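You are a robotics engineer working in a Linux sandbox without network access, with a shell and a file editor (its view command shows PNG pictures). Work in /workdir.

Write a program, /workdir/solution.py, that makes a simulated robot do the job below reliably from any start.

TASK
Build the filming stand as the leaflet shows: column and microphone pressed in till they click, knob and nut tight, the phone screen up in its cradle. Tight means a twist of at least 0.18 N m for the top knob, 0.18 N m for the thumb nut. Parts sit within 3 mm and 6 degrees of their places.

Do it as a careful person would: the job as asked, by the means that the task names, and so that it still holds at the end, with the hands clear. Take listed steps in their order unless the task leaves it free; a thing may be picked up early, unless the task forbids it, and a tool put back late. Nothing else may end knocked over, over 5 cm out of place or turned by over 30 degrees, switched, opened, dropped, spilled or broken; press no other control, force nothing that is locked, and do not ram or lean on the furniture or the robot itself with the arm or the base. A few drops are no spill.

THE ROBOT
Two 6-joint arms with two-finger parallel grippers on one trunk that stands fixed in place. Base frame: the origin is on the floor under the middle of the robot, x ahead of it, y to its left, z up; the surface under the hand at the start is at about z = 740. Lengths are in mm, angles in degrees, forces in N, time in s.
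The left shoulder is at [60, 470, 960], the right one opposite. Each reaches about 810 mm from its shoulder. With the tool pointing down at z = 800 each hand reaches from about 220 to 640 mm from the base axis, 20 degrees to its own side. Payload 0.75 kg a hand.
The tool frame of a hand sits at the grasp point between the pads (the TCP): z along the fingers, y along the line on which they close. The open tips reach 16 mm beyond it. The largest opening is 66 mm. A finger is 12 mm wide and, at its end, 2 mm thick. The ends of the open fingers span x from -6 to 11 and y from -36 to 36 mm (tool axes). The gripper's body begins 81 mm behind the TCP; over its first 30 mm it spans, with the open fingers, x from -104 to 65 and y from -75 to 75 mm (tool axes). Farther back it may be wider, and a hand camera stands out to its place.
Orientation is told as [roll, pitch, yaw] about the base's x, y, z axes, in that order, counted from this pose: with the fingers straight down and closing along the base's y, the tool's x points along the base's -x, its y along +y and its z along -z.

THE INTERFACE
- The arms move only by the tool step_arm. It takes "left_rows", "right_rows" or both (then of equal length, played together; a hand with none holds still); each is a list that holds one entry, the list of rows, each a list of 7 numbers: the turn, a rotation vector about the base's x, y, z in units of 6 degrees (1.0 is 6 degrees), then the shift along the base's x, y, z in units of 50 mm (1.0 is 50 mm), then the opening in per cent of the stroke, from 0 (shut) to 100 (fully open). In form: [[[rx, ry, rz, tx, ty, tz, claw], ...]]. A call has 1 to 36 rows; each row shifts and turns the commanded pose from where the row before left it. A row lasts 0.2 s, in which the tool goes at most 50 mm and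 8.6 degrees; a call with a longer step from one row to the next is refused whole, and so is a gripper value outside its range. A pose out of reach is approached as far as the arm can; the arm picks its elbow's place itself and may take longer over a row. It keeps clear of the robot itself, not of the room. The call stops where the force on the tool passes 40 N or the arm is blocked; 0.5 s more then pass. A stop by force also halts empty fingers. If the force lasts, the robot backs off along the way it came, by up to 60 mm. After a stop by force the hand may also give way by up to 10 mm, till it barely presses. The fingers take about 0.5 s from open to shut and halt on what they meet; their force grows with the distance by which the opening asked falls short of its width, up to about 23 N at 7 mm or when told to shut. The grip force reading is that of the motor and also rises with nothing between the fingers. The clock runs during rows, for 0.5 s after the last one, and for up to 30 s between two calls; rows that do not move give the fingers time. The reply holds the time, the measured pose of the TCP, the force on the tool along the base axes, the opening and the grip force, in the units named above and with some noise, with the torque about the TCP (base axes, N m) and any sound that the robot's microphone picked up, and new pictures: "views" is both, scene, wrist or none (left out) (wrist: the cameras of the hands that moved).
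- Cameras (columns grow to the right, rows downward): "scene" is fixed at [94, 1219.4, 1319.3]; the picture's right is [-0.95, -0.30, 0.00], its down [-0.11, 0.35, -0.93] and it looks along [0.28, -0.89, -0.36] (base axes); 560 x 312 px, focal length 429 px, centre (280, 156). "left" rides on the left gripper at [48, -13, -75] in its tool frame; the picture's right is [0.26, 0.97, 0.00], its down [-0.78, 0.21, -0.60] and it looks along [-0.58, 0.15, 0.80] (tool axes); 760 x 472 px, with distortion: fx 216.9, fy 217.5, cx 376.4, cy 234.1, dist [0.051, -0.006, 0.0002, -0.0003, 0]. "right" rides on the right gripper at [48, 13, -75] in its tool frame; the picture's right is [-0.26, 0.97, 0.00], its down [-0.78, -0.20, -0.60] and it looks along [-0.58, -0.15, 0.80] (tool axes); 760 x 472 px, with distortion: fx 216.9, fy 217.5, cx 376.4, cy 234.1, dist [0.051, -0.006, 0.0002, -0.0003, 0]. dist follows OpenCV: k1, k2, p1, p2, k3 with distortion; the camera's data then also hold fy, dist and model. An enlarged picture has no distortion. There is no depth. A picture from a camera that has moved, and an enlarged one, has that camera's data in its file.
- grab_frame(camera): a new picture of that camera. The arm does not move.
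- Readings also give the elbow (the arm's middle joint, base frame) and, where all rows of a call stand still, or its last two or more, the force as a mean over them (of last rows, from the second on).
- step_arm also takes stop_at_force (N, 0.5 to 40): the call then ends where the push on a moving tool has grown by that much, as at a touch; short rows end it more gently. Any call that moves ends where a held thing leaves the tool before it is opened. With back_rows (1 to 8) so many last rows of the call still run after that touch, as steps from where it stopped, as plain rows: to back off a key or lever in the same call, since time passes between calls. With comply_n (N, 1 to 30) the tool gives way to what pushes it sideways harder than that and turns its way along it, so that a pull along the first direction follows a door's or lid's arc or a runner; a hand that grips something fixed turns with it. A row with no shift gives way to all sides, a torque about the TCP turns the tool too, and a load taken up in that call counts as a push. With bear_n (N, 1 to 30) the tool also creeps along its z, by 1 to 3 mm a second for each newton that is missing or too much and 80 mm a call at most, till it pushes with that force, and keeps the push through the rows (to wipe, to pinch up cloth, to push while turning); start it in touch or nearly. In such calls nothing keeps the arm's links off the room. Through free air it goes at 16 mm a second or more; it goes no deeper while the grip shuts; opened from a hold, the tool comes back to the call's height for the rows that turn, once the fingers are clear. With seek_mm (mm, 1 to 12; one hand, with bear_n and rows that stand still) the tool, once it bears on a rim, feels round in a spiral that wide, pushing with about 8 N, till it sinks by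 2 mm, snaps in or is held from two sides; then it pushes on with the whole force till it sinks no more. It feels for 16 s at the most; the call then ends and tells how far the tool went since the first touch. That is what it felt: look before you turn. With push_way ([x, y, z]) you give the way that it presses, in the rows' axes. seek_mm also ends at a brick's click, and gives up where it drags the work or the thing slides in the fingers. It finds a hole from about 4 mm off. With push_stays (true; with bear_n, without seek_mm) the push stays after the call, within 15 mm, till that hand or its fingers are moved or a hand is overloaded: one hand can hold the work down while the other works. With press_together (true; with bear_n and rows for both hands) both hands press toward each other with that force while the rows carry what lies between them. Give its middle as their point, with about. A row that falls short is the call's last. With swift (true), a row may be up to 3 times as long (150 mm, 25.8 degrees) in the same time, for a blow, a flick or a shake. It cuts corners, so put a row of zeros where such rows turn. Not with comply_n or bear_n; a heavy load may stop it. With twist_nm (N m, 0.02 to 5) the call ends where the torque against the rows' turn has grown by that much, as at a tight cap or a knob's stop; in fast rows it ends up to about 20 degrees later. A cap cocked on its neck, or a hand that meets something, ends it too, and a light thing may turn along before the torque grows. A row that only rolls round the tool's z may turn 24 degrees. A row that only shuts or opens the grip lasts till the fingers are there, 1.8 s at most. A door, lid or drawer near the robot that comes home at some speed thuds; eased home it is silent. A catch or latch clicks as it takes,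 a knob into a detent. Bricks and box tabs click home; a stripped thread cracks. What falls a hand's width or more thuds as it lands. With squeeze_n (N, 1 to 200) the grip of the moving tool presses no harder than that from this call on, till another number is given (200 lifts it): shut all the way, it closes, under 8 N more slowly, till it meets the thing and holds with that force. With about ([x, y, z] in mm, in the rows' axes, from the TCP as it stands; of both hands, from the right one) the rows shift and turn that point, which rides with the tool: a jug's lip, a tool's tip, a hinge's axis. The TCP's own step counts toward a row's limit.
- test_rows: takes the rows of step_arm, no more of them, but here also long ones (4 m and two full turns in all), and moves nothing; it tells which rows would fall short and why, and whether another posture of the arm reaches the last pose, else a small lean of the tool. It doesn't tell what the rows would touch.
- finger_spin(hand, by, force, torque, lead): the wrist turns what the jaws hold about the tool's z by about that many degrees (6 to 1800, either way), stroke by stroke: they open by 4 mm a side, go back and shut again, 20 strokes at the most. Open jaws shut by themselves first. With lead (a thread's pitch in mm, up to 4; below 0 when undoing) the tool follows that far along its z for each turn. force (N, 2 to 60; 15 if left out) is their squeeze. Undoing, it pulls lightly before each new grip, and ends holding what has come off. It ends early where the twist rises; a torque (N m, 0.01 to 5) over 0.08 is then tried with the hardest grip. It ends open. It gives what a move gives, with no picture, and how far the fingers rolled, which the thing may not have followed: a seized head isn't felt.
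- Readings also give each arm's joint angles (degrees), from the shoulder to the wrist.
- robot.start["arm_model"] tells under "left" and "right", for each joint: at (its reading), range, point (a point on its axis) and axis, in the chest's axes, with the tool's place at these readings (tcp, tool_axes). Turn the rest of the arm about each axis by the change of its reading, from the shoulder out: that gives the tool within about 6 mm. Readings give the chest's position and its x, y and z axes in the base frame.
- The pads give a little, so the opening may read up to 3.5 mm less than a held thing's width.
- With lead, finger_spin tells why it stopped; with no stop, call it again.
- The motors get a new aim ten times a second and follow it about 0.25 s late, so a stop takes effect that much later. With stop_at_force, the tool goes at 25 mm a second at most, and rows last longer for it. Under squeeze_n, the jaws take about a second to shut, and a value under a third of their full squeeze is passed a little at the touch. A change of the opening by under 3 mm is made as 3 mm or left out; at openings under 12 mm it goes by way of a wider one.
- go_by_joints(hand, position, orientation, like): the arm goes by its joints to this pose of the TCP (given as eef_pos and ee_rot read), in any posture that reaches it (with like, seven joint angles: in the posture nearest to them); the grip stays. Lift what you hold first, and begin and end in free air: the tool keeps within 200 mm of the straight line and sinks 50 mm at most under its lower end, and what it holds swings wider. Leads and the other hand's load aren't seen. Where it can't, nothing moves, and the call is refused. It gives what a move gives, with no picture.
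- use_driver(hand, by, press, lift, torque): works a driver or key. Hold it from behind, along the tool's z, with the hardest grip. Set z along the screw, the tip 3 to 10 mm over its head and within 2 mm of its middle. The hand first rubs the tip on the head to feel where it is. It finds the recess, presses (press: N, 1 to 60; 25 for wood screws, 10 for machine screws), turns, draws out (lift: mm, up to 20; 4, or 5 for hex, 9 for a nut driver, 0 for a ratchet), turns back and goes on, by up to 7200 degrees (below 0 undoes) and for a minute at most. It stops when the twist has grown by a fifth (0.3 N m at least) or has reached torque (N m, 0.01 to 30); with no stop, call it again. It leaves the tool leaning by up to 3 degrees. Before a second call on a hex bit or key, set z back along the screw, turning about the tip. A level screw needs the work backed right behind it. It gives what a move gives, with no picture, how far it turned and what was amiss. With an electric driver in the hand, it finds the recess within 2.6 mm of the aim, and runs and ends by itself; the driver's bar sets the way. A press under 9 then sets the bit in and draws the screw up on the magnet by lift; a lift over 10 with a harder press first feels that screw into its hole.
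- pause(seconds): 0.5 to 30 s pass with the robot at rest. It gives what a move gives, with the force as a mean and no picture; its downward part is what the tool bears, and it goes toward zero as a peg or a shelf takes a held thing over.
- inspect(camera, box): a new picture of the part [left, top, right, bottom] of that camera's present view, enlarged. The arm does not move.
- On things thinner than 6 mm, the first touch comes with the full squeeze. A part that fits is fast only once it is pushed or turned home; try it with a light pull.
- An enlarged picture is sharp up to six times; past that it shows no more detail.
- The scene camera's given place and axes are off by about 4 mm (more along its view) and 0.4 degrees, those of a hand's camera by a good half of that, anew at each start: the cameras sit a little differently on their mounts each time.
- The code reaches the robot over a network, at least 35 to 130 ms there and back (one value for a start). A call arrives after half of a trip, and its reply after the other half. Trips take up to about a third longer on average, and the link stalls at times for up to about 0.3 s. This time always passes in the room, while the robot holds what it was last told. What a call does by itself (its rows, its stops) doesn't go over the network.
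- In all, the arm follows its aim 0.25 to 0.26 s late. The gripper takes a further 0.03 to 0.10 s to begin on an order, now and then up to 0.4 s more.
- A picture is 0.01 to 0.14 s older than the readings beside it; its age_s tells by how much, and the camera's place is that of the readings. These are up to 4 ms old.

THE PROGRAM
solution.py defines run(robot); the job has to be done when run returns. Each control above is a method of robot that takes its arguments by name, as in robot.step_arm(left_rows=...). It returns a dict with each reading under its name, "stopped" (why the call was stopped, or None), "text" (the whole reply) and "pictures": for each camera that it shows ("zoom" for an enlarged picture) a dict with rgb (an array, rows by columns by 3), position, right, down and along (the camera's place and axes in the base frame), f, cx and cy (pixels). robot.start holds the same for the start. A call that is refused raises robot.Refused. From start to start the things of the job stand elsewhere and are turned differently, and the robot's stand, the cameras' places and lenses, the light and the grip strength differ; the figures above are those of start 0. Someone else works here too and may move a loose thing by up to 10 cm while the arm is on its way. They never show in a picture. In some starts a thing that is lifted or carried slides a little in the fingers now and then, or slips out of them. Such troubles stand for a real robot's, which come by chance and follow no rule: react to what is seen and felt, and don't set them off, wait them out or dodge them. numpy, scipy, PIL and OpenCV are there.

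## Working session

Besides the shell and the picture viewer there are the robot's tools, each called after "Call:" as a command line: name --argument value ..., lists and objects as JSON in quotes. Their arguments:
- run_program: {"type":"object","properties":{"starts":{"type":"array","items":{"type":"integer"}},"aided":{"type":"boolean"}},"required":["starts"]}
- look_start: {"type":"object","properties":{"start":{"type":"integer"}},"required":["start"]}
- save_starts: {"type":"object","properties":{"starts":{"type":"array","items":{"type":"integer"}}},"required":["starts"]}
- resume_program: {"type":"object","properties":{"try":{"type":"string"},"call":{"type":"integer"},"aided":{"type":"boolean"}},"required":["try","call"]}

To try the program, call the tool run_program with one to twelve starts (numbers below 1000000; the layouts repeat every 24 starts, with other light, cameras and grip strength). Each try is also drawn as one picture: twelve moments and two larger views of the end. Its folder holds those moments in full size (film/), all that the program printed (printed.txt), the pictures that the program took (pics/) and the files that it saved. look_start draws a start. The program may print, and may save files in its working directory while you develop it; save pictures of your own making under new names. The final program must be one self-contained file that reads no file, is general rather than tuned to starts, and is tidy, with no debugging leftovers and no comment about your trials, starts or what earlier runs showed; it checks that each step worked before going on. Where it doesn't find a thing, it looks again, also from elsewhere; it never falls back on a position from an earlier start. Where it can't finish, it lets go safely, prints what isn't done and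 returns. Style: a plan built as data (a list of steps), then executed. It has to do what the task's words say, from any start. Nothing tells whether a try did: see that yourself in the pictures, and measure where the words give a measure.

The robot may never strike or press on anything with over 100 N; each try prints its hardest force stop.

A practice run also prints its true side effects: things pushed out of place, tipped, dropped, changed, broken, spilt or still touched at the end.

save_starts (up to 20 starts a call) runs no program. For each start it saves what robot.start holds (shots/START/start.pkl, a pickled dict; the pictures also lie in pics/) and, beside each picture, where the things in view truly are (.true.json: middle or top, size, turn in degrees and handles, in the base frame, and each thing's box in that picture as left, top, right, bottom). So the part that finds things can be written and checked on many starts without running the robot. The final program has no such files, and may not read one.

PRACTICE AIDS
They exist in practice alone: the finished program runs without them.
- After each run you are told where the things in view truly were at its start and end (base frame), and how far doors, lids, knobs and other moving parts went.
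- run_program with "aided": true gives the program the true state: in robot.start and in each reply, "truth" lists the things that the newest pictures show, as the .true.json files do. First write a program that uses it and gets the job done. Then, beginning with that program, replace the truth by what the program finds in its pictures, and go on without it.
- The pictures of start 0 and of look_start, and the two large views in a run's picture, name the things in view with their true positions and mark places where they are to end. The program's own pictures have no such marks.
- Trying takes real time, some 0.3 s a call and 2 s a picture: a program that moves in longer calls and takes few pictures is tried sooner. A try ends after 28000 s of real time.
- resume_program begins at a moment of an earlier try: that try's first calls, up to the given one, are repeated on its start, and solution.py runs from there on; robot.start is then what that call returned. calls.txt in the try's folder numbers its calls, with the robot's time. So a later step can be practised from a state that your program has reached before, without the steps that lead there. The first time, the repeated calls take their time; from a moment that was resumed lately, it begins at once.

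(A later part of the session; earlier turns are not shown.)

```bash
cd /workdir; cat src/l_builder.py
```

```text
# ---------------------------------------------------------------------------
# Handling parts
# ---------------------------------------------------------------------------
class Hands:
    def __init__(self, room, scout):
        self.room, self.scout, self.latest = room, scout, None

    @property
    def holder(self):
        return next((arm for arm in self.room.arms if arm.held), None)

    def approach(self, hold, goal):
        """Takes the tool of a hold to a pose, with the other arm out of its way."""
        arm, q, self.latest = hold.arm, hold.arm.joints(goal), hold
        postures = np.vstack([hold.postures, np.linspace(arm.q, np.nan_to_num(q), 6)])
        room = clearance(arm.movers(postures, Arm.STROKE, arm.load), arm.other.bodies, 40)
        if room.min() > 25 or arm.other.hold:
            with suppress(Blocked):
                return self.room.travel(arm, q, hold.opening)
        if not arm.other.hold:
            self.scout.park(arm.other)
        self.room.travel(arm, q, hold.opening)

    def sight(self, arm, part, hold):
        """Measures afresh where a part lies that the open hand is near."""
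        if part in self.room.built:
            merits = self.scout.study([arm], part, apply(part.world @ hold.grasp, PINCH), 45, (5, 3, 1.5, 0.8))
            found = merits[part] > FAIR_FIT
        else:
            found = self.scout.look_at(arm, part)
        if not found:
            raise Trouble(f"the {part.name} is not where it was")

    def reach_for(self, part, hold):
        """Brings the open fingers round a part."""
        arm = hold.arm
        self.approach(hold, shifted(part.world @ hold.grasp, BACK_OFF * hold.way))
        self.sight(arm, part, hold)
        goal, arm.hold = part.world @ hold.grasp, hold
        for distance, pace in ((22, 10), (8, 6), (0, 4)):
            arm.glide(shifted(goal, distance * hold.way), pace)
        if norm(apply(arm.hand.T, PINCH) - apply(goal, PINCH)) > 1.4:
            arm.settle(goal, 1.2, 3, hold.way)

    def shut(self, arm):
        arm.grip(0)
        if abs(arm.width - arm.hold.width) > 4:
            raise Trouble(f"the {arm.hold.part.name} is not between the fingers")

    def withdraw(self, arm):
        """Lets go and draws the hand back."""
        hold, part = arm.hold, arm.held
        arm.relax()
        if part:
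            part.attach(None)
            arm.held = None
            arm.lag.reload()
        arm.grip(hold.opening)
        arm.glide(shifted(arm.hand.T, BACK_OFF * hold.way), 8)
        arm.hold = None

    def pick(self, part, hold):
        arm, lift = hold.arm, self.room.lift_for(part)
        self.reach_for(part, hold)
        seen = apply(inv(arm.hand.T) @ part.world, hold.grasp[:3, 3])
        self.shut(arm)
        part.parent, part.T, arm.held = arm.hand, shifted(inv(hold.grasp), seen * (1, 0, 1)), part
        arm.lag.reload()
        arm.glide(shifted(arm.hand.T, lift * Z), 8)
        arm.hold = None

    def sits_right(self, hold):
        """Whether the held part lies in the fingers as the hold has it."""
        arm, part = hold.arm, hold.arm.held
        if arm.width < hold.width - 5 or not self.scout.look_at_load(arm):
            raise Trouble(f"the {part.name} has slipped")
        slip = part.T @ hold.grasp
        return norm(apply(slip, PINCH) - PINCH) < 4.5 and norm(turn_of(slip)) < 8

    def carry(self, part, first, last, height):
        """Brings a part so high over its next place; returns False if it shifts in the fingers on the way."""
        picked = not first.arm.held
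        if picked:
            self.pick(part, first)
        part.T = part.T @ first.grasp @ inv(last.grasp)
        if picked and not self.sits_right(last):
            return False
        self.approach(last, shifted(last.part.T @ inv(part.T), height * Z))
        return self.sits_right(last)

    def set_down(self, hold):
        arm, part = hold.arm, hold.arm.held
        goal, arm.hold = hold.part.T @ inv(part.T), hold
        arm.glide(shifted(goal, 8 * Z), 8)
        arm.glide(shifted(goal, -3 * Z), 3, free=False)
        self.withdraw(arm)
        part.T = hold.part.T
        if not self.scout.look_at(arm, part):
            raise Trouble(f"the {part.name} didn't stay where it was set down")

    def put_away(self, arm):
        """Sets down what an arm holds, wherever there is room."""
        part = arm.held
        holds = best_detour(part, [Held(arm)], [], self.room, self.room)[1]
        if holds is None:
            raise Trouble(f"there is no room to set the {part.name} down")
        first, last = holds
        part.T = part.T @ first.grasp @ inv(last.grasp)
        self.approach(last, shifted(last.part.T @ inv(part.T), LIFT * Z))
        self.set_down(last)

    def touch(self, part, hold):
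        """Lays the hand on a built part, ready to press; returns the tool's pose."""
        self.reach_for(part, hold)
        self.shut(hold.arm)
        if hold.width == 0:
            hold.arm.glide(shifted(hold.arm.hand.T, -6 * Z), 2, free=False)
        return hold.arm.hand.T

    def back_out(self, arm):
        """Frees an arm from whatever it was at, keeping what it still holds."""
        if arm.held and arm.width < 3:
            self.room.things.remove(arm.held)
            arm.held = None
        if arm.held and arm.hold:
            arm.glide(shifted(arm.hand.T, self.room.lift_for(arm.held, 0) * Z), 4, free=False)
        elif arm.hold:
            self.withdraw(arm)
        arm.hold = None
        arm.sync()


# ---------------------------------------------------------------------------
# Carrying out the steps
# ---------------------------------------------------------------------------
class Builder:
    TWISTS = (105, 75, 50, 32, 20)

    def __init__(self, robot):
        arms = []
        for side in ("right", "left"):
            Arm(robot, side, arms)
        self.room = Room(arms)
        self.scout = Scout(robot, self.room)
        self.hands = Hands(self.room, self.scout)
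        self.placed, self.watchers, self.foreseen, self.clicks = {}, arms, False, 0

    def carry_out(self, step):
        """Does a step; after any trouble it looks round afresh and tries again, another way."""
        self.room.shunned = []
        for attempt in range(6):
            try:
                if attempt:
                    self.recover()
                return getattr(self, step.action)(step)
            except Trouble as trouble:
                print(f"Trouble in '{step.action} {step.part}': {trouble}")
        raise Trouble(f"'{step.action} {step.part}' failed again and again")

    def stand_back(self):
        for action in (self.hands.back_out, self.scout.park):
            for arm in sorted(self.room.arms, key=lambda arm: -arm.hand.place[2]):
                with suppress(Trouble):
                    action(arm)

    def recover(self):
        hands = self.hands
        self.room.shunned += [hands.latest] * bool(hands.latest)
        hands.latest, self.foreseen, self.watchers = None, False, []
        self.stand_back()
        self.scout.take_stock()
        if hands.holder and not self.scout.look_at_load(hands.holder):
            hands.put_away(hands.holder)

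    def retire(self):
        """Leaves the hands empty and clear of the work."""
        self.stand_back()
        if self.hands.holder:
            with suppress(Trouble):
                self.hands.put_away(self.hands.holder)
            self.stand_back()

    # Fitting

    def seats(self, room, step, part, arms, grasps=None):
        return [Holds(room, arm, part, room.seat(step)[1], step.clear + 20, drop, step.twist, grasps)
                for arm in arms for drop in {0, step.drop}]

    def picks(self, room, part):
        return [Holds(room, arm, part, part.world, room.lift_for(part)) for arm in room.arms]

    def foresee(self, steps):
        """Sets aside the parts that the stand will hem in before their turn comes."""
        room, then = self.room, copy(self.room)
        then.things, then.built = list(room.things), list(room.built)
        for step in steps:
            if step.action != "fit" or step in self.placed:
                continue
            for part in then.loose(step.part)[:1]:
                if norm(part.place - room.built[0].place) < 240:
                    before, after = (min(best_carry(p)[0] for p in self.picks(r, part)) for r in (room, then))
                    if after > max(before + 40, 70):
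                        holds = best_detour(part, self.picks(room, part), self.seats(then, step, part, room.arms),
                                            room, then)[1]
                        note("ASIDE", part.name, before, after, holds and holds[1].part.place)
                        if holds:
                            if self.hands.carry(part, *holds, LIFT):
                                self.hands.set_down(holds[1])
                            else:
                                self.hands.put_away(holds[0].arm)
                then.things.remove(part)
            then.built.append(Body(step.part, SHAPES[step.part], then.seat(step)[1]))
            then.things.append(then.built[-1])
        self.foreseen = True

    def choose(self, step):
        """The part for a step, the two holds of its next leg and whether that leg ends in its seat."""
        room, holder = self.room, self.hands.holder
        parts = [holder.held] if holder else room.loose(step.part)
        if not parts:
            raise Trouble(f"the {step.part} is nowhere to be seen")
        picks = {part: [Held(holder)] if holder else self.picks(room, part) for part in parts}
        seats = self.seats(room, step, parts[0], room.arms)
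        direct = self.seats(room, step, parts[0], [holder], picks[parts[0]][0].grasps) if holder else seats
        options = [(*best_carry(a, b), part, True) for part in parts for a in picks[part] for b in direct
                   if a.arm is b.arm]
        for part in parts:
            if min(option[0] for option in options) > 130:
                cost, holds = best_detour(part, picks[part], seats, room, room)
                options.append((cost + 40, holds, part, False))
        _, holds, part, final = min(options, key=lambda option: option[0])
        if holds is None:
            raise Trouble(f"no hand can bring the {step.part} to its place")
        return part, holds, final

    def bring(self, step):
        """Takes the step's part one leg of its way: into its seat, or to where a better grip can be had."""
        hands, room = self.hands, self.room
        part, (first, last), final = self.choose(step)
        if not hands.carry(part, first, last, step.clear + 20 if final else LIFT):
            return
        if not final:
            return hands.set_down(last)
        fitting = Fitting(self.scout, step, room.seat(step)[0], last)
        last.arm.hold, self.clicks = last, sum(arm.clicks for arm in room.arms)
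        height = fitting.run()
        hands.withdraw(last.arm)
        part.parent, part.T = fitting.host, shifted(fitting.seat, height * Z)
        self.placed[step], self.scout.seats[part], self.watchers = part, part.T, fitting.watchers
        room.built.append(part)

    def is_seated(self, step):
        """Checks the part that was let go in a step. If it doesn't sit right, it counts as loose again."""
        part = self.placed[step]
        miss = self.scout.gauge(step, part, self.watchers)
        note("GAUGE", step.part, miss)
        if miss is not None and norm(miss[:2]) < 2.2 and miss[2] < step.proud + 2 and np.abs(miss[3:5]).max() < 4:
            self.scout.seats[part] = shifted(pose(step.seat), miss[2] * Z * (step.proud > 0))
            return True
        self.room.built.remove(self.placed.pop(step))
        part.attach(None)
        if miss is None:
            raise Trouble(f"the {step.part} is not in its seat")
        return False

    def fit(self, step):
        hands = self.hands
        if hands.holder and hands.holder.held.name != step.part:
            hands.put_away(hands.holder)
        if not self.foreseen and not hands.holder:
            self.foresee(PLAN[PLAN.index(step):])
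        for _ in range(7):
            if step not in self.placed:
                self.bring(step)
            if step in self.placed and self.is_seated(step):
                return
        raise Trouble(f"the {step.part} doesn't get to its seat")

    # Pressing and tightening

    def fitted(self, step):
        """The step before this one and the part that was fitted in it, which is checked afresh after a trouble."""
        fitting = PLAN[PLAN.index(step) - 1]
        if not self.watchers:
            self.fit(fitting)
        return fitting, self.placed[fitting]

    def press(self, step):
        """Presses a part down, harder and harder, till it clicks."""
        room, (fitting, part) = self.room, self.fitted(step)

        def clicked():
            return sum(arm.clicks for arm in room.arms) > self.clicks

        if not clicked():
            options = [Holds(room, arm, part, part.world, 0, grasps=grasps_of(part.name, True)) for arm in room.arms]
            holds = min(map(best_carry, options), key=lambda option: option[0])[1]
            if holds is None:
                raise Trouble(f"no hand can press the {part.name}")
            arm, start = holds[0].arm, self.hands.touch(part, holds[0])
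            for force in range(4, 32, 3):
                sunk = arm.bear_down(start, force)
                note("press", force, sunk, arm.force, arm.width)
                if clicked() or sunk > 10 or norm(arm.force) > 32:
                    break
            self.hands.withdraw(arm)
        if not clicked():
            raise Trouble(f"the {part.name} didn't click")
        part.T = self.scout.seats[part] = pose(fitting.seat)

    def choose_turn(self, part, seat, height):
        """A hold for turning a part, the angle of its strokes, and a hold by which the other hand steadies the base."""
        room, base, found = self.room, self.room.built[0], {}
        options = [(arm, twist) for arm in room.arms for twist in self.TWISTS]

        def surcharge(i):
            arm, twist = options[i]
            cost, turns = best_carry(Holds(room, arm, part, seat, height, twist=twist, margin=5))
            if turns is None:
                return np.inf
            swept = [Body("arm", shape, T) for shape, poses in arm.movers(turns[0].postures[::2], turns[0].opening)
                     for T in poses]
            more, braces = best_carry(Holds(room, arm.other, base, base.world, 25, grasps=grasps_of("base", True),
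                                            keep_off=swept))
            found[i] = turns[0], twist, braces and braces[0]
            return cost + more

        i = cheapest([3000 / twist for _, twist in options], surcharge, 40)
        if i is None:
            raise Trouble(f"no hand can turn the {part.name}")
        return found[i]

    def screw_down(self, fitting, part, hold, twist):
        """Turns a part stroke by stroke till it is down and has withstood the hardest grip for most of a turn."""
        arm, seat, lead = hold.arm, pose(fitting.seat), PITCH * twist / 360
        height, idle, withstood = part.T[2, 3] - seat[2, 3], [], 0

        def stroke():
            return arm.stroke(part.world, part.world @ hold.grasp, twist, hold.opening)

        idle += [stroke(), stroke()]
        for count in range(1, int((fitting.proud + 8) / lead)):
            self.hands.shut(arm)
            torque, height = stroke(), height - lead
            part.T = self.scout.seats[part] = shifted(seat, max(height, 0) * Z)
            if height > 1:
                idle.append(torque)
                if count % int(2.5 / lead) == 0:
                    self.hands.sight(arm, part, hold)
                    height = part.T[2, 3] - seat[2, 3]
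            elif height < 0.2 and torque > np.median(idle) + 0.08:
                withstood += twist
            note("screw", height, torque - np.median(idle), withstood)
            if withstood > 280:
                return
            if height < -3:
                break
        raise Trouble(f"the {part.name} doesn't get tight")

    def tighten(self, step):
        """Screws a part down while the other hand holds the base down."""
        room, hands, (fitting, part) = self.room, self.hands, self.fitted(step)
        hold, twist, brace = self.choose_turn(part, room.seat(fitting)[1], max(part.T[2, 3] - fitting.seat[2], 0))
        note("TURN", desc(hold), twist, desc(brace), apply(brace.grasp, PINCH), part.T[2, 3] - fitting.seat[2])
        start = hands.touch(room.built[0], brace)
        for force in (6, 12, 18):
            brace.arm.bear_down(start, force)
        hands.reach_for(part, hold)
        self.screw_down(fitting, part, hold, twist)
        hands.withdraw(hold.arm)
        hands.withdraw(brace.arm)
        miss = self.scout.gauge(fitting, part, [hold.arm])
        note("GAUGE", miss)
        if miss is None or miss[2] > 1.2:
            raise Trouble(f"the {part.name} is not down on its seat")
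        self.stand_back()
```

```bash
cd /workdir; awk 'NR%10==1' /tmp/mon.txt | tail -30; cat src/e_arm.py
```

```text
13:16:57 0.76 327 1
13:21:58 4.04 3581 25
13:26:58 0.84 3563 25
13:31:58 1.41 3302 23
13:36:59 1.59 3417 23
13:41:59 0.54 3447 23
13:47:00 0.11 3416 23
13:52:00 0.38 3425 23
13:57:00 0.28 3424 23
14:02:00 0.54 3461 23
14:07:01 1.00 3487 23
14:12:01 0.71 3537 23
14:17:01 0.10 2896 19
14:22:01 0.01 2884 19
14:27:02 0.05 2872 19
14:32:02 0.03 2866 19
14:37:02 0.03 2590 17
14:42:02 0.18 2007 13
14:47:02 0.04 1993 13
14:52:02 0.04 1514 9
14:57:03 0.06 1206 7
15:02:03 0.02 654 3
15:07:03 0.15 716 3
15:12:03 0.26 634 3
15:17:04 0.35 759 3
15:22:04 0.42 556 1
# ---------------------------------------------------------------------------
# One arm: its readings, its calibration, its camera and its soft joints
# ---------------------------------------------------------------------------
PINCH = np.array([3.6, 0.0, 11.0])


class Trouble(Exception):
    """Something did not go as planned; the step may be tried again."""


class Blocked(Trouble):
    """There is no free way for an arm; it has not moved."""


def camera_pose(picture):
    axes = np.array([picture["right"], picture["down"], picture["along"]]).T
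    return pose(picture["position"], Rotation.from_matrix(axes).as_matrix())


def orientation(angles):
    return pose(R=Rotation.from_euler("xyz", angles, degrees=True).as_matrix()) @ DOWN


class Shot:
    """Pictures from one posture of an arm, with a camera of their own that stays when the arm goes on."""

    def __init__(self, arm, views):
        self.arm, self.q, self.views = arm, arm.q, views
        self.camera = Body("camera", None, arm.camera.world)
        blinders = [Body(body.name, body.shape, inv(self.camera.T) @ body.world, self.camera)
                    for body in arm.blinders + [arm.held] * bool(arm.held)]
        for view in views:
            view.camera, view.blinders = self.camera, blinders

    @cached_property
    def open(self):
        """A mask of the first view at a quarter of its size: 1 where the robot doesn't hide the table."""
        view = self.views[0]
        uv = np.stack(np.meshgrid(*(np.arange(0, n, 4) for n in view.size)), -1)
        hidden = view.hidden(view.ground(uv.reshape(-1, 2)), []).reshape(uv.shape[:2])
        return cv2.erode(np.float32(~hidden), None)

    def sees(self, point, hiders):
        view = self.views[0]
        return view.inside(view.project(point), 8) and not view.hidden(point[None], hiders)[0]


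class Lag:
    """How far the aims of soft joints must lie from where they are to be. It is learnt as the arm moves.

    Its terms: three weights that make the arm sag, then each joint's dead band, then what is left over."""
    STIFFNESS = np.radians([70, 300, 260, 58, 45, 12])

    def __init__(self):
        self.terms = np.array([16, 6, 2.1, 0.14, 0.72, 0.45, 0.2, 0.2, 0.1, 0, -0.1, 0.5, 0, -0.1, 0])
        self.doubt = np.diag([3, 1, 0.3, 0.05, 0.15, 0.12, 0.1, 0.1, 0.1, 0.1, 0.3, 0.5, 0.2, 0.2, 0.2]) ** 2

    def slopes(self, q, ways):
        sag = -weighing(q) / self.STIFFNESS[:, None]
        each = np.eye(6) + 0 * sag[..., :1]
        return np.concatenate([sag, each * np.asarray(ways)[..., None], each], -1)

    def aim(self, q, ways=0):
        """The aims for these postures, reached with the joints going these ways (-1 to 1)."""
        return q + self.slopes(q, ways) @ self.terms

    def learn(self, aim, q, ways, gone):
        """Takes in where an aim has brought the arm in free air, so many degrees from where it was."""
        back, slopes = np.linalg.inv(jacobian(q)), self.slopes(q, ways)
        wander = 0.25 * back[:, :3]
        self.doubt[9:, 9:] += (wander @ wander.T + np.eye(6) * 0.05 ** 2) * min(0.05 + gone / 12, 3)
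        slack = 0.07 + (1 - np.abs(ways)) * (self.terms[3:9] + 0.2)
        noise = back @ np.diag([0.7] * 3 + [0.1] * 3) ** 2 @ back.T + np.diag(slack ** 2)
        surprise, spread = aim - self.aim(q, ways), slopes @ self.doubt @ slopes.T + noise
        spread *= max(1, surprise @ np.linalg.solve(spread, surprise) / 30)
        gain = self.doubt @ slopes.T @ np.linalg.inv(spread)
        self.terms = self.terms + gain @ surprise
        self.terms[3:9] = self.terms[3:9].clip(0.03)
        self.doubt -= gain @ slopes @ self.doubt

    def reload(self):
        """The hand has taken up or let go of something."""
        self.doubt[2, 2] += 0.5 ** 2


class Arm:
    STROKE = 66.0
    # Standard deviations of the calibration's unknowns: the shoulder's pose, the joints' zeros, the camera's mount
    DOUBT = np.array([25, 25, 4, 0.7, 0.7, 3, 1.5, 0.7, 0.7, 3, 1.5, 4, 2, 2, 2, 0.25, 0.25, 0.25])

    def __init__(self, robot, side, pair):
        self.robot, self.side, self.pair = robot, side, pair
        pair.append(self)
        self.sign = 1 if side == "right" else -1
        self.signs = np.array([self.sign, 1, 1, self.sign, 1, self.sign])
        model, chest = robot.start["arm_model"][side], np.array(robot.start["chest position"])
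        self.shoulder = pose(chest + model["point"][1])
        tool = pose(chest + model["tcp"], Rotation.from_matrix(np.array(model["tool_axes"]).T).as_matrix())
        self.told_mount = inv(tool) @ camera_pose(robot.start["pictures"][side])
        self.lens = View(robot.start["pictures"][side], None)
        self.hand = Body("hand", palm_shape(self.sign))
        self.camera = Body("camera", None, self.told_mount, self.hand)
        self.fingers = [Body("finger", finger_shape(s), parent=self.hand) for s in (-1, 1)]
        self.links = [Body("upper arm", UPPER_ARM_SHAPE), Body("forearm", FOREARM_SHAPE)]
        self.told_root, self.errors, self.fixes = self.shoulder, np.zeros(18), []
        self.root, self.trim = self.shoulder, np.eye(4)
        self.held, self.hold, self.clicks, self.lag = None, None, 0, Lag()
        self.read(robot.start)
        self.aim, self.opening = self.q.copy(), self.width

    @property
    def other(self):
        return next(arm for arm in self.pair if arm is not self)

    @property
    def bodies(self):
        return [self.hand, *self.fingers, *self.links] + [self.held] * bool(self.held)

    @property
    def blinders(self):
        """The robot's bodies that may hide something from this arm's camera."""
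        return self.fingers + self.other.bodies

    # Readings and calibration

    def read(self, reply):
        self.width, self.force = reply[self.side + "_width"], np.array(reply[self.side + "_contact_force"])
        self.moment = np.array(reply[self.side + "_moment"])
        self.q = np.delete(reply[self.side + "_joint angles"], 2) * self.signs
        self.refine(shifted(orientation(reply[self.side + "_ee_rot"]), reply[self.side + "_eef_pos"]), 0.1)

    def refine(self, tool, turn_noise):
        """Sharpens the joint readings by a reading of the tool's pose and moves the arm's bodies there."""
        J, weights = jacobian(self.q), 1 / np.array([0.07] * 3 + [turn_noise] * 3) ** 2
        miss = gap(self.shoulder @ tool_pose(self.q), tool)
        self.q = self.q + np.linalg.solve(J.T @ (J * weights[:, None]) + np.eye(6) / 0.2 ** 2, J.T @ (weights * miss))
        self.update()

    def update(self):
        chain = self.frames(self.q)
        self.links[0].T, self.links[1].T, self.hand.T = chain[1], chain[2], chain[-1]
        for finger, s in zip(self.fingers, (-1, 1)):
            finger.T = pose(Y * s * self.width / 2)

    def frames(self, q):
        *joints, tool = frames(np.asarray(q) + self.errors[6:12])
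        return [self.root @ T for T in joints + [tool @ self.trim]]

    def joints(self, T):
        """The readings at which the tool truly is at T."""
        return joints_for(inv(self.root) @ T @ inv(self.trim)) - self.errors[6:12]

    def movers(self, q, opening, load=None):
        """The arm's shapes with their poses in these postures; load is a shape with its pose in the hand."""
        chain = self.frames(np.atleast_2d(q))
        parts = [(self.hand.shape, np.eye(4))] + ([load] if load else [])
        parts += [(finger.shape, pose(Y * s * opening / 2)) for finger, s in zip(self.fingers, (-1, 1))]
        return [(shape, chain[-1] @ T) for shape, T in parts] + [(FOREARM_SHAPE, chain[2])]

    @property
    def load(self):
        return self.held and (self.held.shape, self.held.T)

    def camera_at(self, q, errors):
        return nudged(self.told_root, errors[:6]) @ tool_pose(q + errors[6:12]) @ nudged(self.told_mount, errors[12:])

    def camera_slopes(self, q):
        here = self.camera_at(q, self.errors)
        return np.stack([gap(here, self.camera_at(q, self.errors + 0.01 * step)) * 100 for step in np.eye(18)], -1)

    def calibrate(self):
        """Finds the errors that explain where the camera was seen to be: fixes of readings, pose and covariance."""
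        for _ in range(4):
            H = np.diag(1 / self.DOUBT ** 2)
            g = -H @ self.errors
            if self.fixes:
                q, seen, spread = map(np.array, zip(*self.fixes))
                weights = np.linalg.inv(spread + np.diag([0.3] * 3 + [0.08] * 3) ** 2)
                slopes, miss = self.camera_slopes(q), gap(self.camera_at(q, self.errors), seen)
                weights /= 1 + np.einsum("ni,nij,nj->n", miss, weights, miss)[:, None, None] / 100 * (_ > 1)
                H = H + np.einsum("nia,nij,njb->ab", slopes, weights, slopes)
                g = g + np.einsum("nia,nij,nj->a", slopes, weights, miss)
            self.errors = self.errors + np.linalg.solve(H, g)
        self.root, self.camera.T = nudged(self.told_root, self.errors[:6]), nudged(self.told_mount, self.errors[12:])
        self.trim = np.eye(4)
        self.update()

    def keep_trim(self):
        """Takes the hand's pose, as a fit has left it, for true till the next long move."""
        self.trim = self.trim @ inv(self.frames(self.q)[-1]) @ self.hand.T

    # Pictures

    def picture(self, points=None):
        """The camera's whole view, or an enlarged one of these points."""
        if points is None:
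            picture = self.robot.grab_frame(camera=self.side)["pictures"][self.side]
        else:
            size = self.lens.size
            uv = self.lens.pixels(apply(inv(self.camera.world), points)).clip(0, size)
            half = size / 2 * np.clip((np.ptp(uv, axis=0) / size).max() + 0.03, 1 / 6, 0.95)
            middle = ((uv.min(0) + uv.max(0)) / 2).clip(half, size - half)
            box = [int(v) for v in (*(middle - half), *(middle + half))]
            picture = self.robot.inspect(camera=self.side, box=box)["pictures"]["zoom"]
        self.refine(camera_pose(picture) @ inv(self.told_mount), 0.02)
        view = View(picture, self.camera)
        view.blinders = self.blinders
        return view

    # Motion

    def call(self, method, **arguments):
        try:
            reply = getattr(self.robot, method)(**arguments)
        except self.robot.Refused as refusal:
            raise Trouble(f"the {self.side} arm refused a move ({refusal})") from refusal
        for arm in self.pair:
            arm.read(reply)
        self.clicks += len(re.findall("snap|click", "".join(re.findall("heard:.*", reply["text"]))))
        return reply

    def sync(self):
        """In free air: gives the arm an aim that is known exactly, a little over where it is."""
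        aim = self.lag.aim(self.q) - (0, 3, 0, 0, 0, 0)
        T = self.shoulder @ tool_pose(aim)
        angles = Rotation.from_matrix((T @ DOWN)[:3, :3]).as_euler("xyz", degrees=True)
        with suppress(Trouble):
            reply = self.call("go_by_joints", hand=self.side, position=T[:3, 3].tolist(), orientation=angles.tolist(),
                              like=np.insert(aim * self.signs, 2, 0).tolist())
            self.aim = self.q.copy() if reply["stopped"] else aim

    def send(self, aims, openings=None):
        """Plays these joint aims, a row each, with these openings or with the one that the fingers have."""
        poses = tool_pose(np.vstack([self.aim, aims]))
        rows, openings = [], [self.opening] * len(aims) if openings is None else openings
        for step, self.opening in zip(gap(poses[:-1], poses[1:]), openings):
            n = int(max(norm(step[:3]) / 48, norm(step[3:]) / 8.3)) + 1
            claw = float(np.clip(100 * self.opening / self.STROKE, 0, 100))
            rows += [[*(step[3:] / 6 / n).tolist(), *(step[:3] / 50 / n).tolist(), claw]] * n
        for start in range(0, len(rows), 36):
            reply = self.call("step_arm", **{self.side + "_rows": [rows[start:start + 36]]})
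            if reply["stopped"]:
                self.aim = self.q.copy()
                raise Trouble(f"the {self.side} arm was stopped ({reply['stopped']})")
        self.aim = np.array(aims[-1])

    def follow(self, path, free=True, openings=None):
        """Goes through these postures, a row each. In free air the lag is learnt."""
        start = self.q
        if leeway(path).min() < min(leeway(start), 0) - 4:
            raise Trouble(f"the {self.side} arm can't reach that far")
        ways = np.clip(np.diff(np.vstack([start, path]), axis=0) / 0.04, -1, 1)
        aims = self.lag.aim(path, ways)
        self.send(np.vstack([aims, aims[-1]]), None if openings is None else [*openings, openings[-1]])
        if free:
            self.lag.learn(self.aim, self.q, ways[-1], norm((self.q - start) * (1, 1, 1, 0.5, 0.5, 0.2)))

    def trace(self, tools, pace, free=True):
        """Goes from the first of these poses through the others, at so many millimetres a row and no joint hurrying."""
        path, steps = self.joints(tools), np.linalg.norm(gap(tools[:-1], tools[1:]).reshape(-1, 2, 3), axis=2)
        rows = np.hstack([steps / (pace, min(0.75 * pace, 6)), np.abs(np.diff(path, axis=0)) / 7]).max(1)
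        self.follow(paced(path, rows), free)

    def glide(self, goal, pace, free=True):
        """Goes straight to a pose."""
        self.trace(between(self.hand.T, goal, 12), pace, free)

    def settle(self, goal, tolerance, tries, way=Z):
        """Comes to a pose afresh from that way till the tool lies within the tolerance across it; returns the miss."""
        q = self.joints(goal)
        run_up, least = self.joints(shifted(goal, 6 * way)) - q, np.array([0.15, 0.35, 0.4, 0.35, 0.35, 0.3])
        outward = np.where(way @ self.root[:3, :3] @ jacobian(q)[:3] < 0, -1, 1)
        run_up = np.where(np.abs(run_up) < least, outward * least, run_up)
        for _ in range(tries):
            self.follow(q + np.outer((1, 1, 0.5, 0), run_up))
            miss = apply(self.hand.T, PINCH) - apply(goal, PINCH)
            note("  try", miss, self.q - q, np.sign(run_up), q.round())
            if norm(np.cross(miss, way)) < tolerance and abs(miss @ way) < 1.6:
                break
        return miss

    def push(self, q, force):
        """How far beyond a posture the aim must lie for the fingertips to exert this force."""
        J, R = jacobian(q + self.errors[6:12]), self.root[:3, :3]
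        torque = np.cross(self.hand.T[:3, :3] @ PINCH / 1000, force)
        return (np.degrees(J[:3].T @ (force @ R)) / 1000 + J[3:].T @ (torque @ R)) / Lag.STIFFNESS

    def bear_down(self, start, force):
        """Presses down where the tool touched at the pose start, stirring a little; returns how far it had sunk."""
        sunk = (apply(start, PINCH) - apply(self.hand.T, PINCH))[2]
        q = self.joints(shifted(start, -sunk * Z))
        if leeway(q) < -8:
            raise Trouble(f"the {self.side} arm can't reach that far")
        aim = self.lag.aim(q, np.sign(self.push(q, -Z)))
        self.send([aim + self.push(q, push) for push in (*circle(2, -force, n=4), -force * Z)])
        return sunk

    def relax(self):
        """Stays where it is and presses no more."""
        self.send(np.linspace(self.aim, self.lag.aim(self.q), 4)[1:])

    def stroke(self, axis, start, angle, opening):
        """Turns the tool from the pose start clockwise about the z of a frame, opens it and goes back a little higher.

        Returns the torque that the turn met at its end."""
        tools = axis @ spin(2, np.linspace(0, -angle, int(angle / 3) + 2)) @ inv(axis) @ start
        tools = tools[:max(2, np.append(leeway(self.joints(tools)) > -3, False).argmin())]
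        self.trace(shifted(tools, -Z), 8, free=False)
        lever = (self.hand.place - axis[:3, 3]) @ self.root[:3, :3] / 1000
        torque = (self.moment + np.cross(lever, self.force))[2]
        note("stroke", torque, self.force, gap(tools[-1], self.hand.T).round(1), self.other.force, self.width)
        self.grip(opening)
        self.trace(shifted(tools, np.outer(np.minimum(np.arange(len(tools)), 2.5), Z))[::-1], 8)
        return torque

    def grip(self, opening):
        self.send([self.aim], [opening])
```

```bash
cd /workdir; cat src/m_plan.py src/k_fitting.py src/j_scout.py
```

```text
# ---------------------------------------------------------------------------
# The plan
# ---------------------------------------------------------------------------
LEAN = 7.0
CORNERS, ALL_ROUND, SIDES = (45, 135, 225, 315), tuple(range(0, 360, 45)), (90, 270)


@dataclass(frozen=True)
class Step:
    """An action with a part. To fit it is to bring it to its seat, a place in its host's frame.

    Coming down, it is free till clear mm over its seat and is guided from gate mm on. girth is half the width of the
    peg that it puts in (below 0: of the hole that it puts over a peg). It may be let go drop mm over its seat."""
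    action: str
    part: str
    host: str = ""
    seat: tuple = ()
    gate: float = 0.0
    clear: float = 0.0
    girth: float = 0.0
    bearings: tuple = ALL_ROUND
    chamfered: bool = True
    drop: float = 0.0
    proud: float = 0.0
    rocks: int = 2
    twist: float = 0.0
    span: float = 42.0


PLAN = [
    Step("fit", "column", "base", (*COLUMN_AT, 14), 27.6, 27.6, 14, CORNERS, False, proud=2.5),
    Step("press", "column"),
    Step("fit", "microphone", "base", (*MIC_AT, 15.8), 13.8, 13.8, 3, chamfered=False, proud=2.5),
    Step("press", "microphone"),
    Step("fit", "short spacer", "column", (0, 0, 33.8), 159.4, 184, -14, CORNERS, drop=45),
    Step("fit", "yoke", "column", (0, 0, 88.8), 104.4, 129, -14, CORNERS, rocks=8),
    Step("fit", "long spacer", "column", (0, 0, 104.8), 88.4, 113, -14, CORNERS, drop=35),
    Step("fit", "boom", "column", (0, 0, 179.8), 13.4, 38, -14, CORNERS, rocks=5),
    Step("fit", "washer", "column", (0, 0, 195.8), 21.9, 21.9, -4, drop=9),
    Step("fit", "knob", "column", (0, 0, 204.8), 12.9, 12.9, -4, proud=9, twist=20),
    Step("tighten", "knob"),
    Step("fit", "lamp", "yoke", (LAMP_HOLE[0], -LAMP_HOLE[1], -8), 23.7, 23.7, 14.5, chamfered=False),
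    Step("fit", "lamp", "yoke", (*LAMP_HOLE, -8), 23.7, 23.7, 14.5, chamfered=False),
    Step("fit", "weight", "boom", (BOOM_STUD, 0, 15.8), 40.2, 40.2, -4, drop=27),
    Step("fit", "weight", "boom", (BOOM_STUD, 0, 27.8), 28.2, 28.2, -4, drop=15),
    Step("fit", "nut", "boom", (BOOM_STUD, 0, 39.8), 16.2, 16.2, -4, proud=13, twist=20),
    Step("tighten", "nut"),
    Step("fit", "cradle", "boom", (CRADLE_AT, 0, 15.8), 5.7, 5.7, -4, SIDES, span=70),
    Step("fit", "phone", "cradle", (0, 0, 7.4), 6.9, 6.9, 25, (0, 180), span=70),
]


def run(robot):
    builder, left = Builder(robot), list(PLAN)
    try:
        builder.scout.survey()
        while left:
            builder.carry_out(left[0])
            left.pop(0)
    except Trouble as trouble:
        print(f"Giving up: {trouble}. Not done:", ", ".join(f"{step.action} {step.part}" for step in left))
    builder.retire()
# ---------------------------------------------------------------------------
# Bringing a held part into its seat
# ---------------------------------------------------------------------------
class Fitting:
    """A held part over its seat. Heights count from the seat; offsets and leans are in the host's axes."""

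    def __init__(self, scout, step, host, hold):
        self.scout, self.step, self.host, self.hold = scout, step, host, hold
        self.arm, self.part, self.watchers = hold.arm, hold.arm.held, [hold.arm]
        self.seat = pose(step.seat)

    def tool_at(self, height, offset=0 * Z, lean=0 * Z):
        return self.host.world @ nudged(self.seat, np.append(height * Z + offset, lean)) @ inv(self.part.T)

    @property
    def miss(self):
        return gap(self.seat, inv(self.host.world) @ self.part.world)

    @property
    def height(self):
        return self.miss[2]

    @property
    def mouth(self):
        return apply(self.host.world @ self.seat, (self.step.gate + self.step.clear) / 2 * Z)

    def post_watcher(self):
        """Brings the other arm's camera to where it sees the seat from the side."""
        room, arm, hold = self.scout.room, self.arm, self.hold
        points = self.mouth + np.vstack([circle(self.step.span / 3, z, n=6) for z in (2, 12)])
        sight = unit(self.mouth - (self.tool_at(self.step.clear + 5) @ arm.camera.T)[:3, 3])
        q = room.vantage(arm.other, points, [body for body in room.standing if body is not self.host],
                         arm.movers(hold.postures, hold.opening), sight)
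        if q is not None:
            with suppress(Blocked):
                if np.abs(q - arm.other.q).max() > 0.5:
                    room.travel(arm.other, q)
                self.watchers = room.arms

    def check(self, radii=(3, 1.5, 0.8)):
        """Measures the part and the stand afresh; both must show."""
        merits = self.scout.study(self.watchers, self.host, self.mouth, self.step.span, radii)
        if min(merits.pop(self.part), max(merits.values())) < FAIR_FIT:
            raise Trouble(f"the {self.step.part} doesn't show clearly over its seat")

    def move(self, *stations):
        """Goes in touch through these stations (height, offset, lean), a millimetre or two a row."""
        tools = [self.arm.hand.T] + [self.tool_at(*station) for station in stations]
        self.arm.trace(np.vstack([between(a, b, 4) for a, b in zip(tools, tools[1:])]), 2, free=False)

    def bearings(self):
        """The ways in which the part may lean, the easiest first."""
        room, step = self.scout.room, self.step
        ways = spin(2, step.bearings)[:, :3, 0]
        q = self.arm.joints(np.array([self.tool_at(step.gate, 0 * Z, LEAN * np.cross(Z, way)) for way in ways]))
        space = clearance(self.arm.movers(np.nan_to_num(q), self.arm.width), room.obstacles(), 10)
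        costs = np.minimum(strain(q), 30) + crowding(space, 0, 10, 20) + np.where(leeway(q) > -2, 0, np.inf)
        return [ways[i] for i in np.argsort(costs) if np.isfinite(costs[i])]

    def drop_in(self, offset):
        gate = self.step.gate
        self.arm.settle(self.tool_at(gate + 1.5 + 2.2 * (self.step.clear > gate), offset), 0.8, 3)
        self.move((gate - 6, offset))

    def lean_in(self, way):
        """Leans the part so that its low side dips past the rim, draws that side to the wall and rights the part."""
        gate, girth, lean = self.step.gate, self.step.girth, LEAN * np.cross(Z, way)
        draw, dip = np.sign(girth) * way, abs(girth) * np.radians(LEAN)
        slack = np.clip(abs(girth) / 3, 1.1, 2.5)
        self.arm.settle(self.tool_at(gate + dip + 1.5, -slack * draw, lean), 0.9, 3)
        self.move((gate - 3, -slack * draw, lean))
        note("dipped", self.miss, gate)
        self.move((gate - 3, 3 * draw, lean))
        note("drawn", self.miss)
        self.move((gate - 4, 2.5 * draw), (gate - 7, 0 * Z))

    def enter(self):
        step, arm = self.step, self.arm
        ways = self.bearings()
        for attempt in range(10):
            if attempt:
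                arm.glide(self.tool_at(step.gate + 6), 4, free=False)
                self.check()
            if ways and (attempt % 3 != 0 if step.chamfered else attempt % 3 != 2):
                way = ways.pop(0)
                ways.append(way)
                arm.glide(self.tool_at(step.gate + 8, 0 * Z, LEAN * np.cross(Z, way)), 4)
                self.lean_in(way)
            else:
                way = None
                self.drop_in(0.25 * np.sqrt(attempt) * spin(2, 137.5 * attempt)[:3, 0])
            note("enter", attempt, way, "sank", step.gate - self.height, self.miss)
            if self.height < step.gate - 2.2:
                return
        raise Trouble(f"the {step.part} doesn't go in")

    def slide(self):
        """Lowers the part to where it is let go, rocking it where it sticks."""
        end, stride, stalls = self.hold.drop + self.step.proud, 6.0, 0
        while self.height > end + 1 and stalls <= self.step.rocks:
            start = self.height
            level = max(start - stride, end - 3)
            if stride < 6:
                ways = spin(2, 90 * np.arange(4))[:, :3, 0]
                self.move(*[(level, 0.7 * way, (0.6 + stalls / 5) * np.cross(Z, way)) for way in ways], (level,))
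            else:
                self.arm.glide(self.tool_at(level), 5, free=False)
            note("slide", stride, level, self.miss)
            stuck = start - self.height < (start - level) / 2
            stride, stalls = (5.0, stalls + 1) if stuck else (min(2 * stride, 18), stalls)

    def run(self):
        """Returns how far over its seat the part will stay when it is let go."""
        step, arm = self.step, self.arm
        self.post_watcher()
        self.check((5, 3, 1.5, 0.8))
        arm.glide(self.tool_at(step.clear + 6), 5)
        self.check()
        if step.clear > step.gate:
            arm.glide(self.tool_at(step.gate + 6), 5)
        self.enter()
        self.slide()
        height = max(self.height, 0)
        if step.twist:
            arm.stroke(self.host.world @ self.seat, self.tool_at(height - 1), step.twist, self.hold.opening)
        return min(height, step.proud)
# ---------------------------------------------------------------------------
# Looking
# ---------------------------------------------------------------------------
PARKED = np.array([-8.0, -20.0, 105.0, 0.0, 90.0, 0.0])
# Where the right hand looks over its half of the table from: x, y, azimuth and tilt (the left one's are mirrored),
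# and how these change from one round of looking to the next
LOOKOUTS = [(-120, -260, 0, 12), (-20, -400, 75, 15), (30, -300, 140, 0), (-40, -140, -70, 5), (-150, -150, 35, 25)]
DETOURS = [(0, 0, 0, 0), (30, -90, -35, 5), (-50, 70, 40, 10)]
HAND_DOUBT, SEAT_DOUBT = (1.5, 1.5, 1.5, 0.25, 0.25, 0.25), (0.3, 0.3, 0.5, 0.4, 0.4, 0.8)
BASE_DOUBT, GRIP_DOUBT = (1.5, 1.5, 0.1, 0.03, 0.03, 0.6), (2, 0.6, 2, 1.5, 3, 1.5)
GOOD_FIT, FAIR_FIT = 0.68, 0.52


class Scout:
    """Keeps the room's picture of the world true."""

    def __init__(self, robot, room):
        self.robot, self.room, self.seats = robot, room, {}

    def park(self, arm):
        if np.abs(arm.q - PARKED).max() > 3:
            self.room.travel(arm, PARKED)

    def shoot(self, arm):
        whole = arm.picture()
        return Shot(arm, [whole, arm.picture(whole.ground(np.array([(190, 10), (570, 250)])))])

    def sweep(self, arm, detour):
        """Shots of the arm's half of the table from all its lookouts."""
        shots = []
        for x, y, azimuth, tilt in np.add(LOOKOUTS, detour):
            T = shifted(aimed(azimuth * arm.sign, tilt), (x, y * arm.sign, 280))
            inward = unit((arm.root[:3, 3] - T[:3, 3]) * (1, 1, 0))
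            q = arm.joints(shifted(T, np.outer(np.arange(0, 300, 10), inward)))
            q[:, 4:] = q[:, 4:].clip(JOINT_LOW[4:] + 5, JOINT_HIGH[4:] - 5)
            movers = arm.movers(np.nan_to_num(q), Arm.STROKE, arm.load)
            room = clearance(movers, self.room.obstacles() + arm.other.bodies, 30)
            costs = strain(q) + np.arange(len(q)) + crowding(room, 15, 30, 5)
            if np.isfinite(costs.min()):
                with suppress(Trouble):
                    self.room.travel(arm, q[costs.argmin()])
                    shots.append(self.shoot(arm))
        self.park(arm)
        return shots

    def survey(self):
        """Finds the mat, calibrates the arms on it and finds the things."""
        room, mat = self.room, mat_in(self.robot.start["pictures"]["scene"])
        for arm in room.arms:
            arm.sync()
        if mat is None:
            raise Trouble("the mat is nowhere to be seen")
        for arm in room.arms:
            arm.told_root = inv(mat) @ arm.shoulder
            arm.calibrate()
        room.locate_stand()
        shots = []
        for arm in room.arms:
            for detour in DETOURS:
                own = self.sweep(arm, detour)
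                if calibrate_on_mat(arm, own) >= 3:
                    break
            else:
                raise Trouble(f"the {arm.side} camera doesn't show the mat clearly")
            shots += own
        room.locate_stand()
        self.take_stock(shots)

    def take_stock(self, shots=()):
        """Finds the base and all loose things afresh, looking from elsewhere as long as one is missing."""
        room, shots = self.room, list(shots)
        for detour in DETOURS:
            if any(detour) or not shots:
                shots += [shot for arm in room.arms for shot in self.sweep(arm, detour)]
            if not self.seek(shots):
                break
        if not room.built:
            raise Trouble("the base is nowhere to be seen")

    def seek(self, shots):
        """Finds the things in these shots; returns how many are missing."""
        room, missing = self.room, 0
        search = Search(shots, [])
        things = [Body("leaflet", SHAPES["leaflet"], search.leaflet())]
        base = search.find("base", [body.T for body in room.built[:1]])
        if base is None:
            return len(KINDS)
        room.built = room.built or [base]
        room.built[0].T = pose(base.place * (1, 1, 0), spin(2, yaw_of(base.T)))
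        things += room.built
        search, held = Search(shots, things), [arm.held for arm in room.arms if arm.held]
        for kind in KINDS:
            wanted = max(1, sum(step.part == kind and step.action == "fit" for step in PLAN))
            for _ in range(wanted - sum(body.name == kind for body in things + held)):
                body = search.find(kind, [body.world for body in room.loose(kind) if body not in held])
                things += [body] * bool(body)
                missing += not body
        room.things = things + held
        return missing

    def match(self, views, part, doubt, starts):
        """Fits a part to the views from each of these poses, the likeliest first; returns whether it was found."""
        before, rated = part.T, []
        for part.T in starts:
            score = fit(views, [part], {part: doubt}, self.room.things, (5, 3, 1.5, 1))[part]
            rated.append((merit_of(score) - 0.07 * bool(rated), part.T))
            if rated[-1][0] > GOOD_FIT:
                break
        merit, T = max(rated, key=lambda entry: entry[0])
        part.T = T if merit > FAIR_FIT else before
        return merit > FAIR_FIT

    def look_at(self, arm, part):
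        """Measures a standing part afresh; returns whether it is still about where it was."""
        view = arm.picture(apply(part.world, part.shape.hull * 1.15))
        starts = [part.T, *shifted(part.T, circle(7, 0, n=6))]
        return self.match([view], part, (3, 3, 1, 1, 1, 3), starts)

    def look_at_load(self, arm):
        """Measures how a part lies in the fingers, where it may have slid or swung; returns whether it was found."""
        part = arm.held
        view = arm.picture(apply(part.world, part.shape.hull * 1.15))
        slides = [(0, 0, 0), *(circle(7, 0, n=6)[:, [0, 2, 1]]), *(circle(14, 0, n=8)[:, [0, 2, 1]])]
        slips = [(slide, 0) for slide in slides] + [(0, angle * side) for angle in range(10, 91, 10) for side in (-1, 1)]
        starts = [pose(PINCH + slide, spin(1, angle)) @ pose(-PINCH) @ part.T for slide, angle in slips]
        return self.match([view], part, GRIP_DOUBT, starts)

    def study(self, arms, host, mouth, span, radii=(3, 1.5, 0.8)):
        """Measures, by the cameras of these arms, how the built and the held parts lie around the mouth."""
        room, base = self.room, self.room.built[0]
        held = [arm.held for arm in arms if arm.held]
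        points = mouth + span * np.vstack([circle(1, -0.5, n=8), circle(1, 1, n=8)])
        views = [arm.picture(points) for arm in arms] + [arm.picture() for arm in arms if len(arms) == 1]
        near = [body for body in room.built
                if body.shape.distance(apply(inv(body.world), mouth[None]), 200)[0] < 2 * span]
        free = {base: BASE_DOUBT, **{arm.hand: HAND_DOUBT for arm in arms}, **{part: GRIP_DOUBT for part in held}}
        free.update({body: SEAT_DOUBT for body in host.chain() + near if body is not base})
        scores = fit(views, held + near, free, room.things, radii, self.seats)
        for arm in arms:
            arm.keep_trim()
        return {body: merit_of(score) for body, score in scores.items()}

    def gauge(self, step, part, arms):
        """Measures how a part that was let go lies to its seat, first by these arms' cameras, then from elsewhere.

        Returns the step from the seat to the part, or None if the part isn't there."""
        room, seat = self.room, pose(step.seat)
        for arm in [None] * bool(arms) + room.arms:
            if arm:
                hiders = [body for body in room.standing if body is not part]
                shown = apply(part.world, part.shape.skin[part.shape.skin[:, 2] > part.shape.middle[2]])
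                q, arms = room.vantage(arm, shown[thinned(len(shown), 30)], hiders), [arm]
                if q is None:
                    continue
                room.travel(arm, q)
            part.T = self.seats[part]
            merits = self.study(arms, part, apply(part.world, part.shape.middle), step.span, (5, 3, 1.5, 0.8))
            if merits[part] > GOOD_FIT:
                return gap(seat, part.T)
            heights = np.arange(0, step.clear + 4, 4)
            points = apply(part.parent.world @ shifted(seat, np.outer(heights, Z)), part.shape.hull).reshape(-1, 3)
            starts = [part.T, *shifted(seat, np.outer(heights, Z))]
            if self.match([arm.picture(points) for arm in arms], part, (2, 2, 3, 4, 4, 4), starts):
                return gap(seat, part.T)
        return None
```

```bash
cd /workdir; for s in 0 1 2 3 4 5 6 7 8 9 10 13; do echo "== $s"; grep -E "Trouble|Giving|^[0-9]+ +[0-9.]* *>|stopped" runs/031_start$s/log.txt | grep -v "^  File\|raise\|^    " | cut -c1-260; done
```

```text
== 0
== 1
1047  2090   > stopped in row 19 (right hand): the held thing left the tool; the commanded pose is now the measured one
1047  2090 TROUBLE the right arm was stopped (stopped in row 19 (right hand): the held thing left the tool; the commanded pose is now the measured one)
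1304  2596   > stopped in row 3 (left hand): the held thing left the tool; the commanded pose is now the measured one
1304  2596 TROUBLE the left arm was stopped (stopped in row 3 (left hand): the held thing left the tool; the commanded pose is now the measured one)
== 2
 689  1363   > stopped in row 4 (right hand): the held thing left the tool; the commanded pose is now the measured one
 689  1363 TROUBLE the right arm was stopped (stopped in row 4 (right hand): the held thing left the tool; the commanded pose is now the measured one)
== 3
== 4
  57   123   > stopped in row 6 (right hand): the held thing left the tool; the commanded pose is now the measured one
  57   123 TROUBLE the right arm was stopped (stopped in row 6 (right hand): the held thing left the tool; the commanded pose is now the measured one)
 716  1361   > stopped in row 7 (right hand): the held thing left the tool; the commanded pose is now the measured one
 716  1361 TROUBLE the right arm was stopped (stopped in row 7 (right hand): the held thing left the tool; the commanded pose is now the measured one)
1042  2033   > stopped in row 18 (right hand): the held thing left the tool; the commanded pose is now the measured one
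1042  2033 TROUBLE the right arm was stopped (stopped in row 18 (right hand): the held thing left the tool; the commanded pose is now the measured one)
== 5
 664  1305   > heard: thud, thud, thud stopped in row 12 (left hand): the held thing left the tool; the commanded pose is now the measured one
 664  1305 TROUBLE the left arm was stopped (stopped in row 12 (left hand): the held thing left the tool; the commanded pose is now the measured one)
== 6
 417   768   > stopped in row 27 (left hand): the held thing left the tool; the commanded pose is now the measured one
 417   768 TROUBLE the left arm was stopped (stopped in row 27 (left hand): the held thing left the tool; the commanded pose is now the measured one)
 611  1241   > stopped in row 7 (right hand): the held thing left the tool; the commanded pose is now the measured one
 611  1241 TROUBLE the right arm was stopped (stopped in row 7 (right hand): the held thing left the tool; the commanded pose is now the measured one)
 991  2074   > stops so far: 1 stopped in row 7 (left hand): the arm was blocked; the commanded pose is now the measured one
 991  2074 TROUBLE the left arm was stopped (stopped in row 7 (left hand): the arm was blocked; the commanded pose is now the measured one)
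1000  2092   > stops so far: 1
1001  2093   > stops so far: 1
1002  2094   > stops so far: 1
1003  2095   > stops so far: 1
1004  2097   > stops so far: 1
1005  2098   > stops so far: 1
1006  2100   > stops so far: 1
1007  2103   > stops so far: 1
1008  2106   > stops so far: 1
1011  2110   > stops so far: 1
1014  2114   > stops so far: 1
1017  2121   > stops so far: 1
1020  2126   > stops so far: 1
1023  2130   > stops so far: 1
1024  2133   > stops so far: 1
1027  2137   > stops so far: 1
1030  2141   > stops so far: 1
1033  2148   > stops so far: 1
1036  2153   > stops so far: 1
1039  2157   > stops so far: 1
1040  2172   > stops so far: 1
1042  2173   > stops so far: 1
1043  2175   > stops so far: 1
1044  2176   > stops so far: 1
1045  2178   > stops so far: 1
1046  2179   > stops so far: 1
1047  2181   > stops so far: 1
1049  2187   > stops so far: 1
1051  2193   > stops so far: 1
1054  2195   > stops so far: 1
1057  2198   > stops so far: 1
1058  2199   > stops so far: 1
1059  2201   > stops so far: 1
1060  2202   > stops so far: 1
1061  2203   > stops so far: 1
1062  2204   > stops so far: 1
1063  2206   > stops so far: 1
1066  2214   > stops so far: 1
1068  2216   > stops so far: 1
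1069  2217   > stops so far: 1
1070  2218   > stops so far: 1
1071  2220   > stops so far: 1
1072  2222   > stops so far: 1
1073  2223   > stops so far: 1
1075  2228   > stops so far: 1
1076  2233   > stops so far: 1
1078  2238   > stops so far: 1
1081  2240   > stops so far: 1
1084  2243   > stops so far: 1
1085  2244   > stops so far: 1
1086  2245   > stops so far: 1
1087  2246   > stops so far: 1
1088  2247   > stops so far: 1
1089  2249   > stops so far: 1
1092  2251   > stops so far: 1
1093  2252   > stops so far: 1
1094  2256   > stops so far: 1
1095  2260   > stops so far: 1
== 7
== 8
== 9
 984  2054   > stopped in row 12 (right hand): the held thing left the tool; the commanded pose is now the measured one
 984  2054 TROUBLE the right arm was stopped (stopped in row 12 (right hand): the held thing left the tool; the commanded pose is now the measured one)
== 10
== 13
  44    99   > stopped in row 7 (right hand): the held thing left the tool; the commanded pose is now the measured one
  44    99 TROUBLE the right arm was stopped (stopped in row 7 (right hand): the held thing left the tool; the commanded pose is now the measured one)
 319   601   > stopped in row 5 (left hand): the held thing left the tool; the commanded pose is now the measured one
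 319   601 TROUBLE the left arm was stopped (stopped in row 5 (left hand): the held thing left the tool; the commanded pose is now the measured one)
 806  1601   > stopped in row 7 (right hand): the held thing left the tool; the commanded pose is now the measured one
 806  1601 TROUBLE the right arm was stopped (stopped in row 7 (right hand): the held thing left the tool; the commanded pose is now the measured one)
 807  1602   > stopped (right hand): the held thing left the tool; the commanded pose is now the measured one
```

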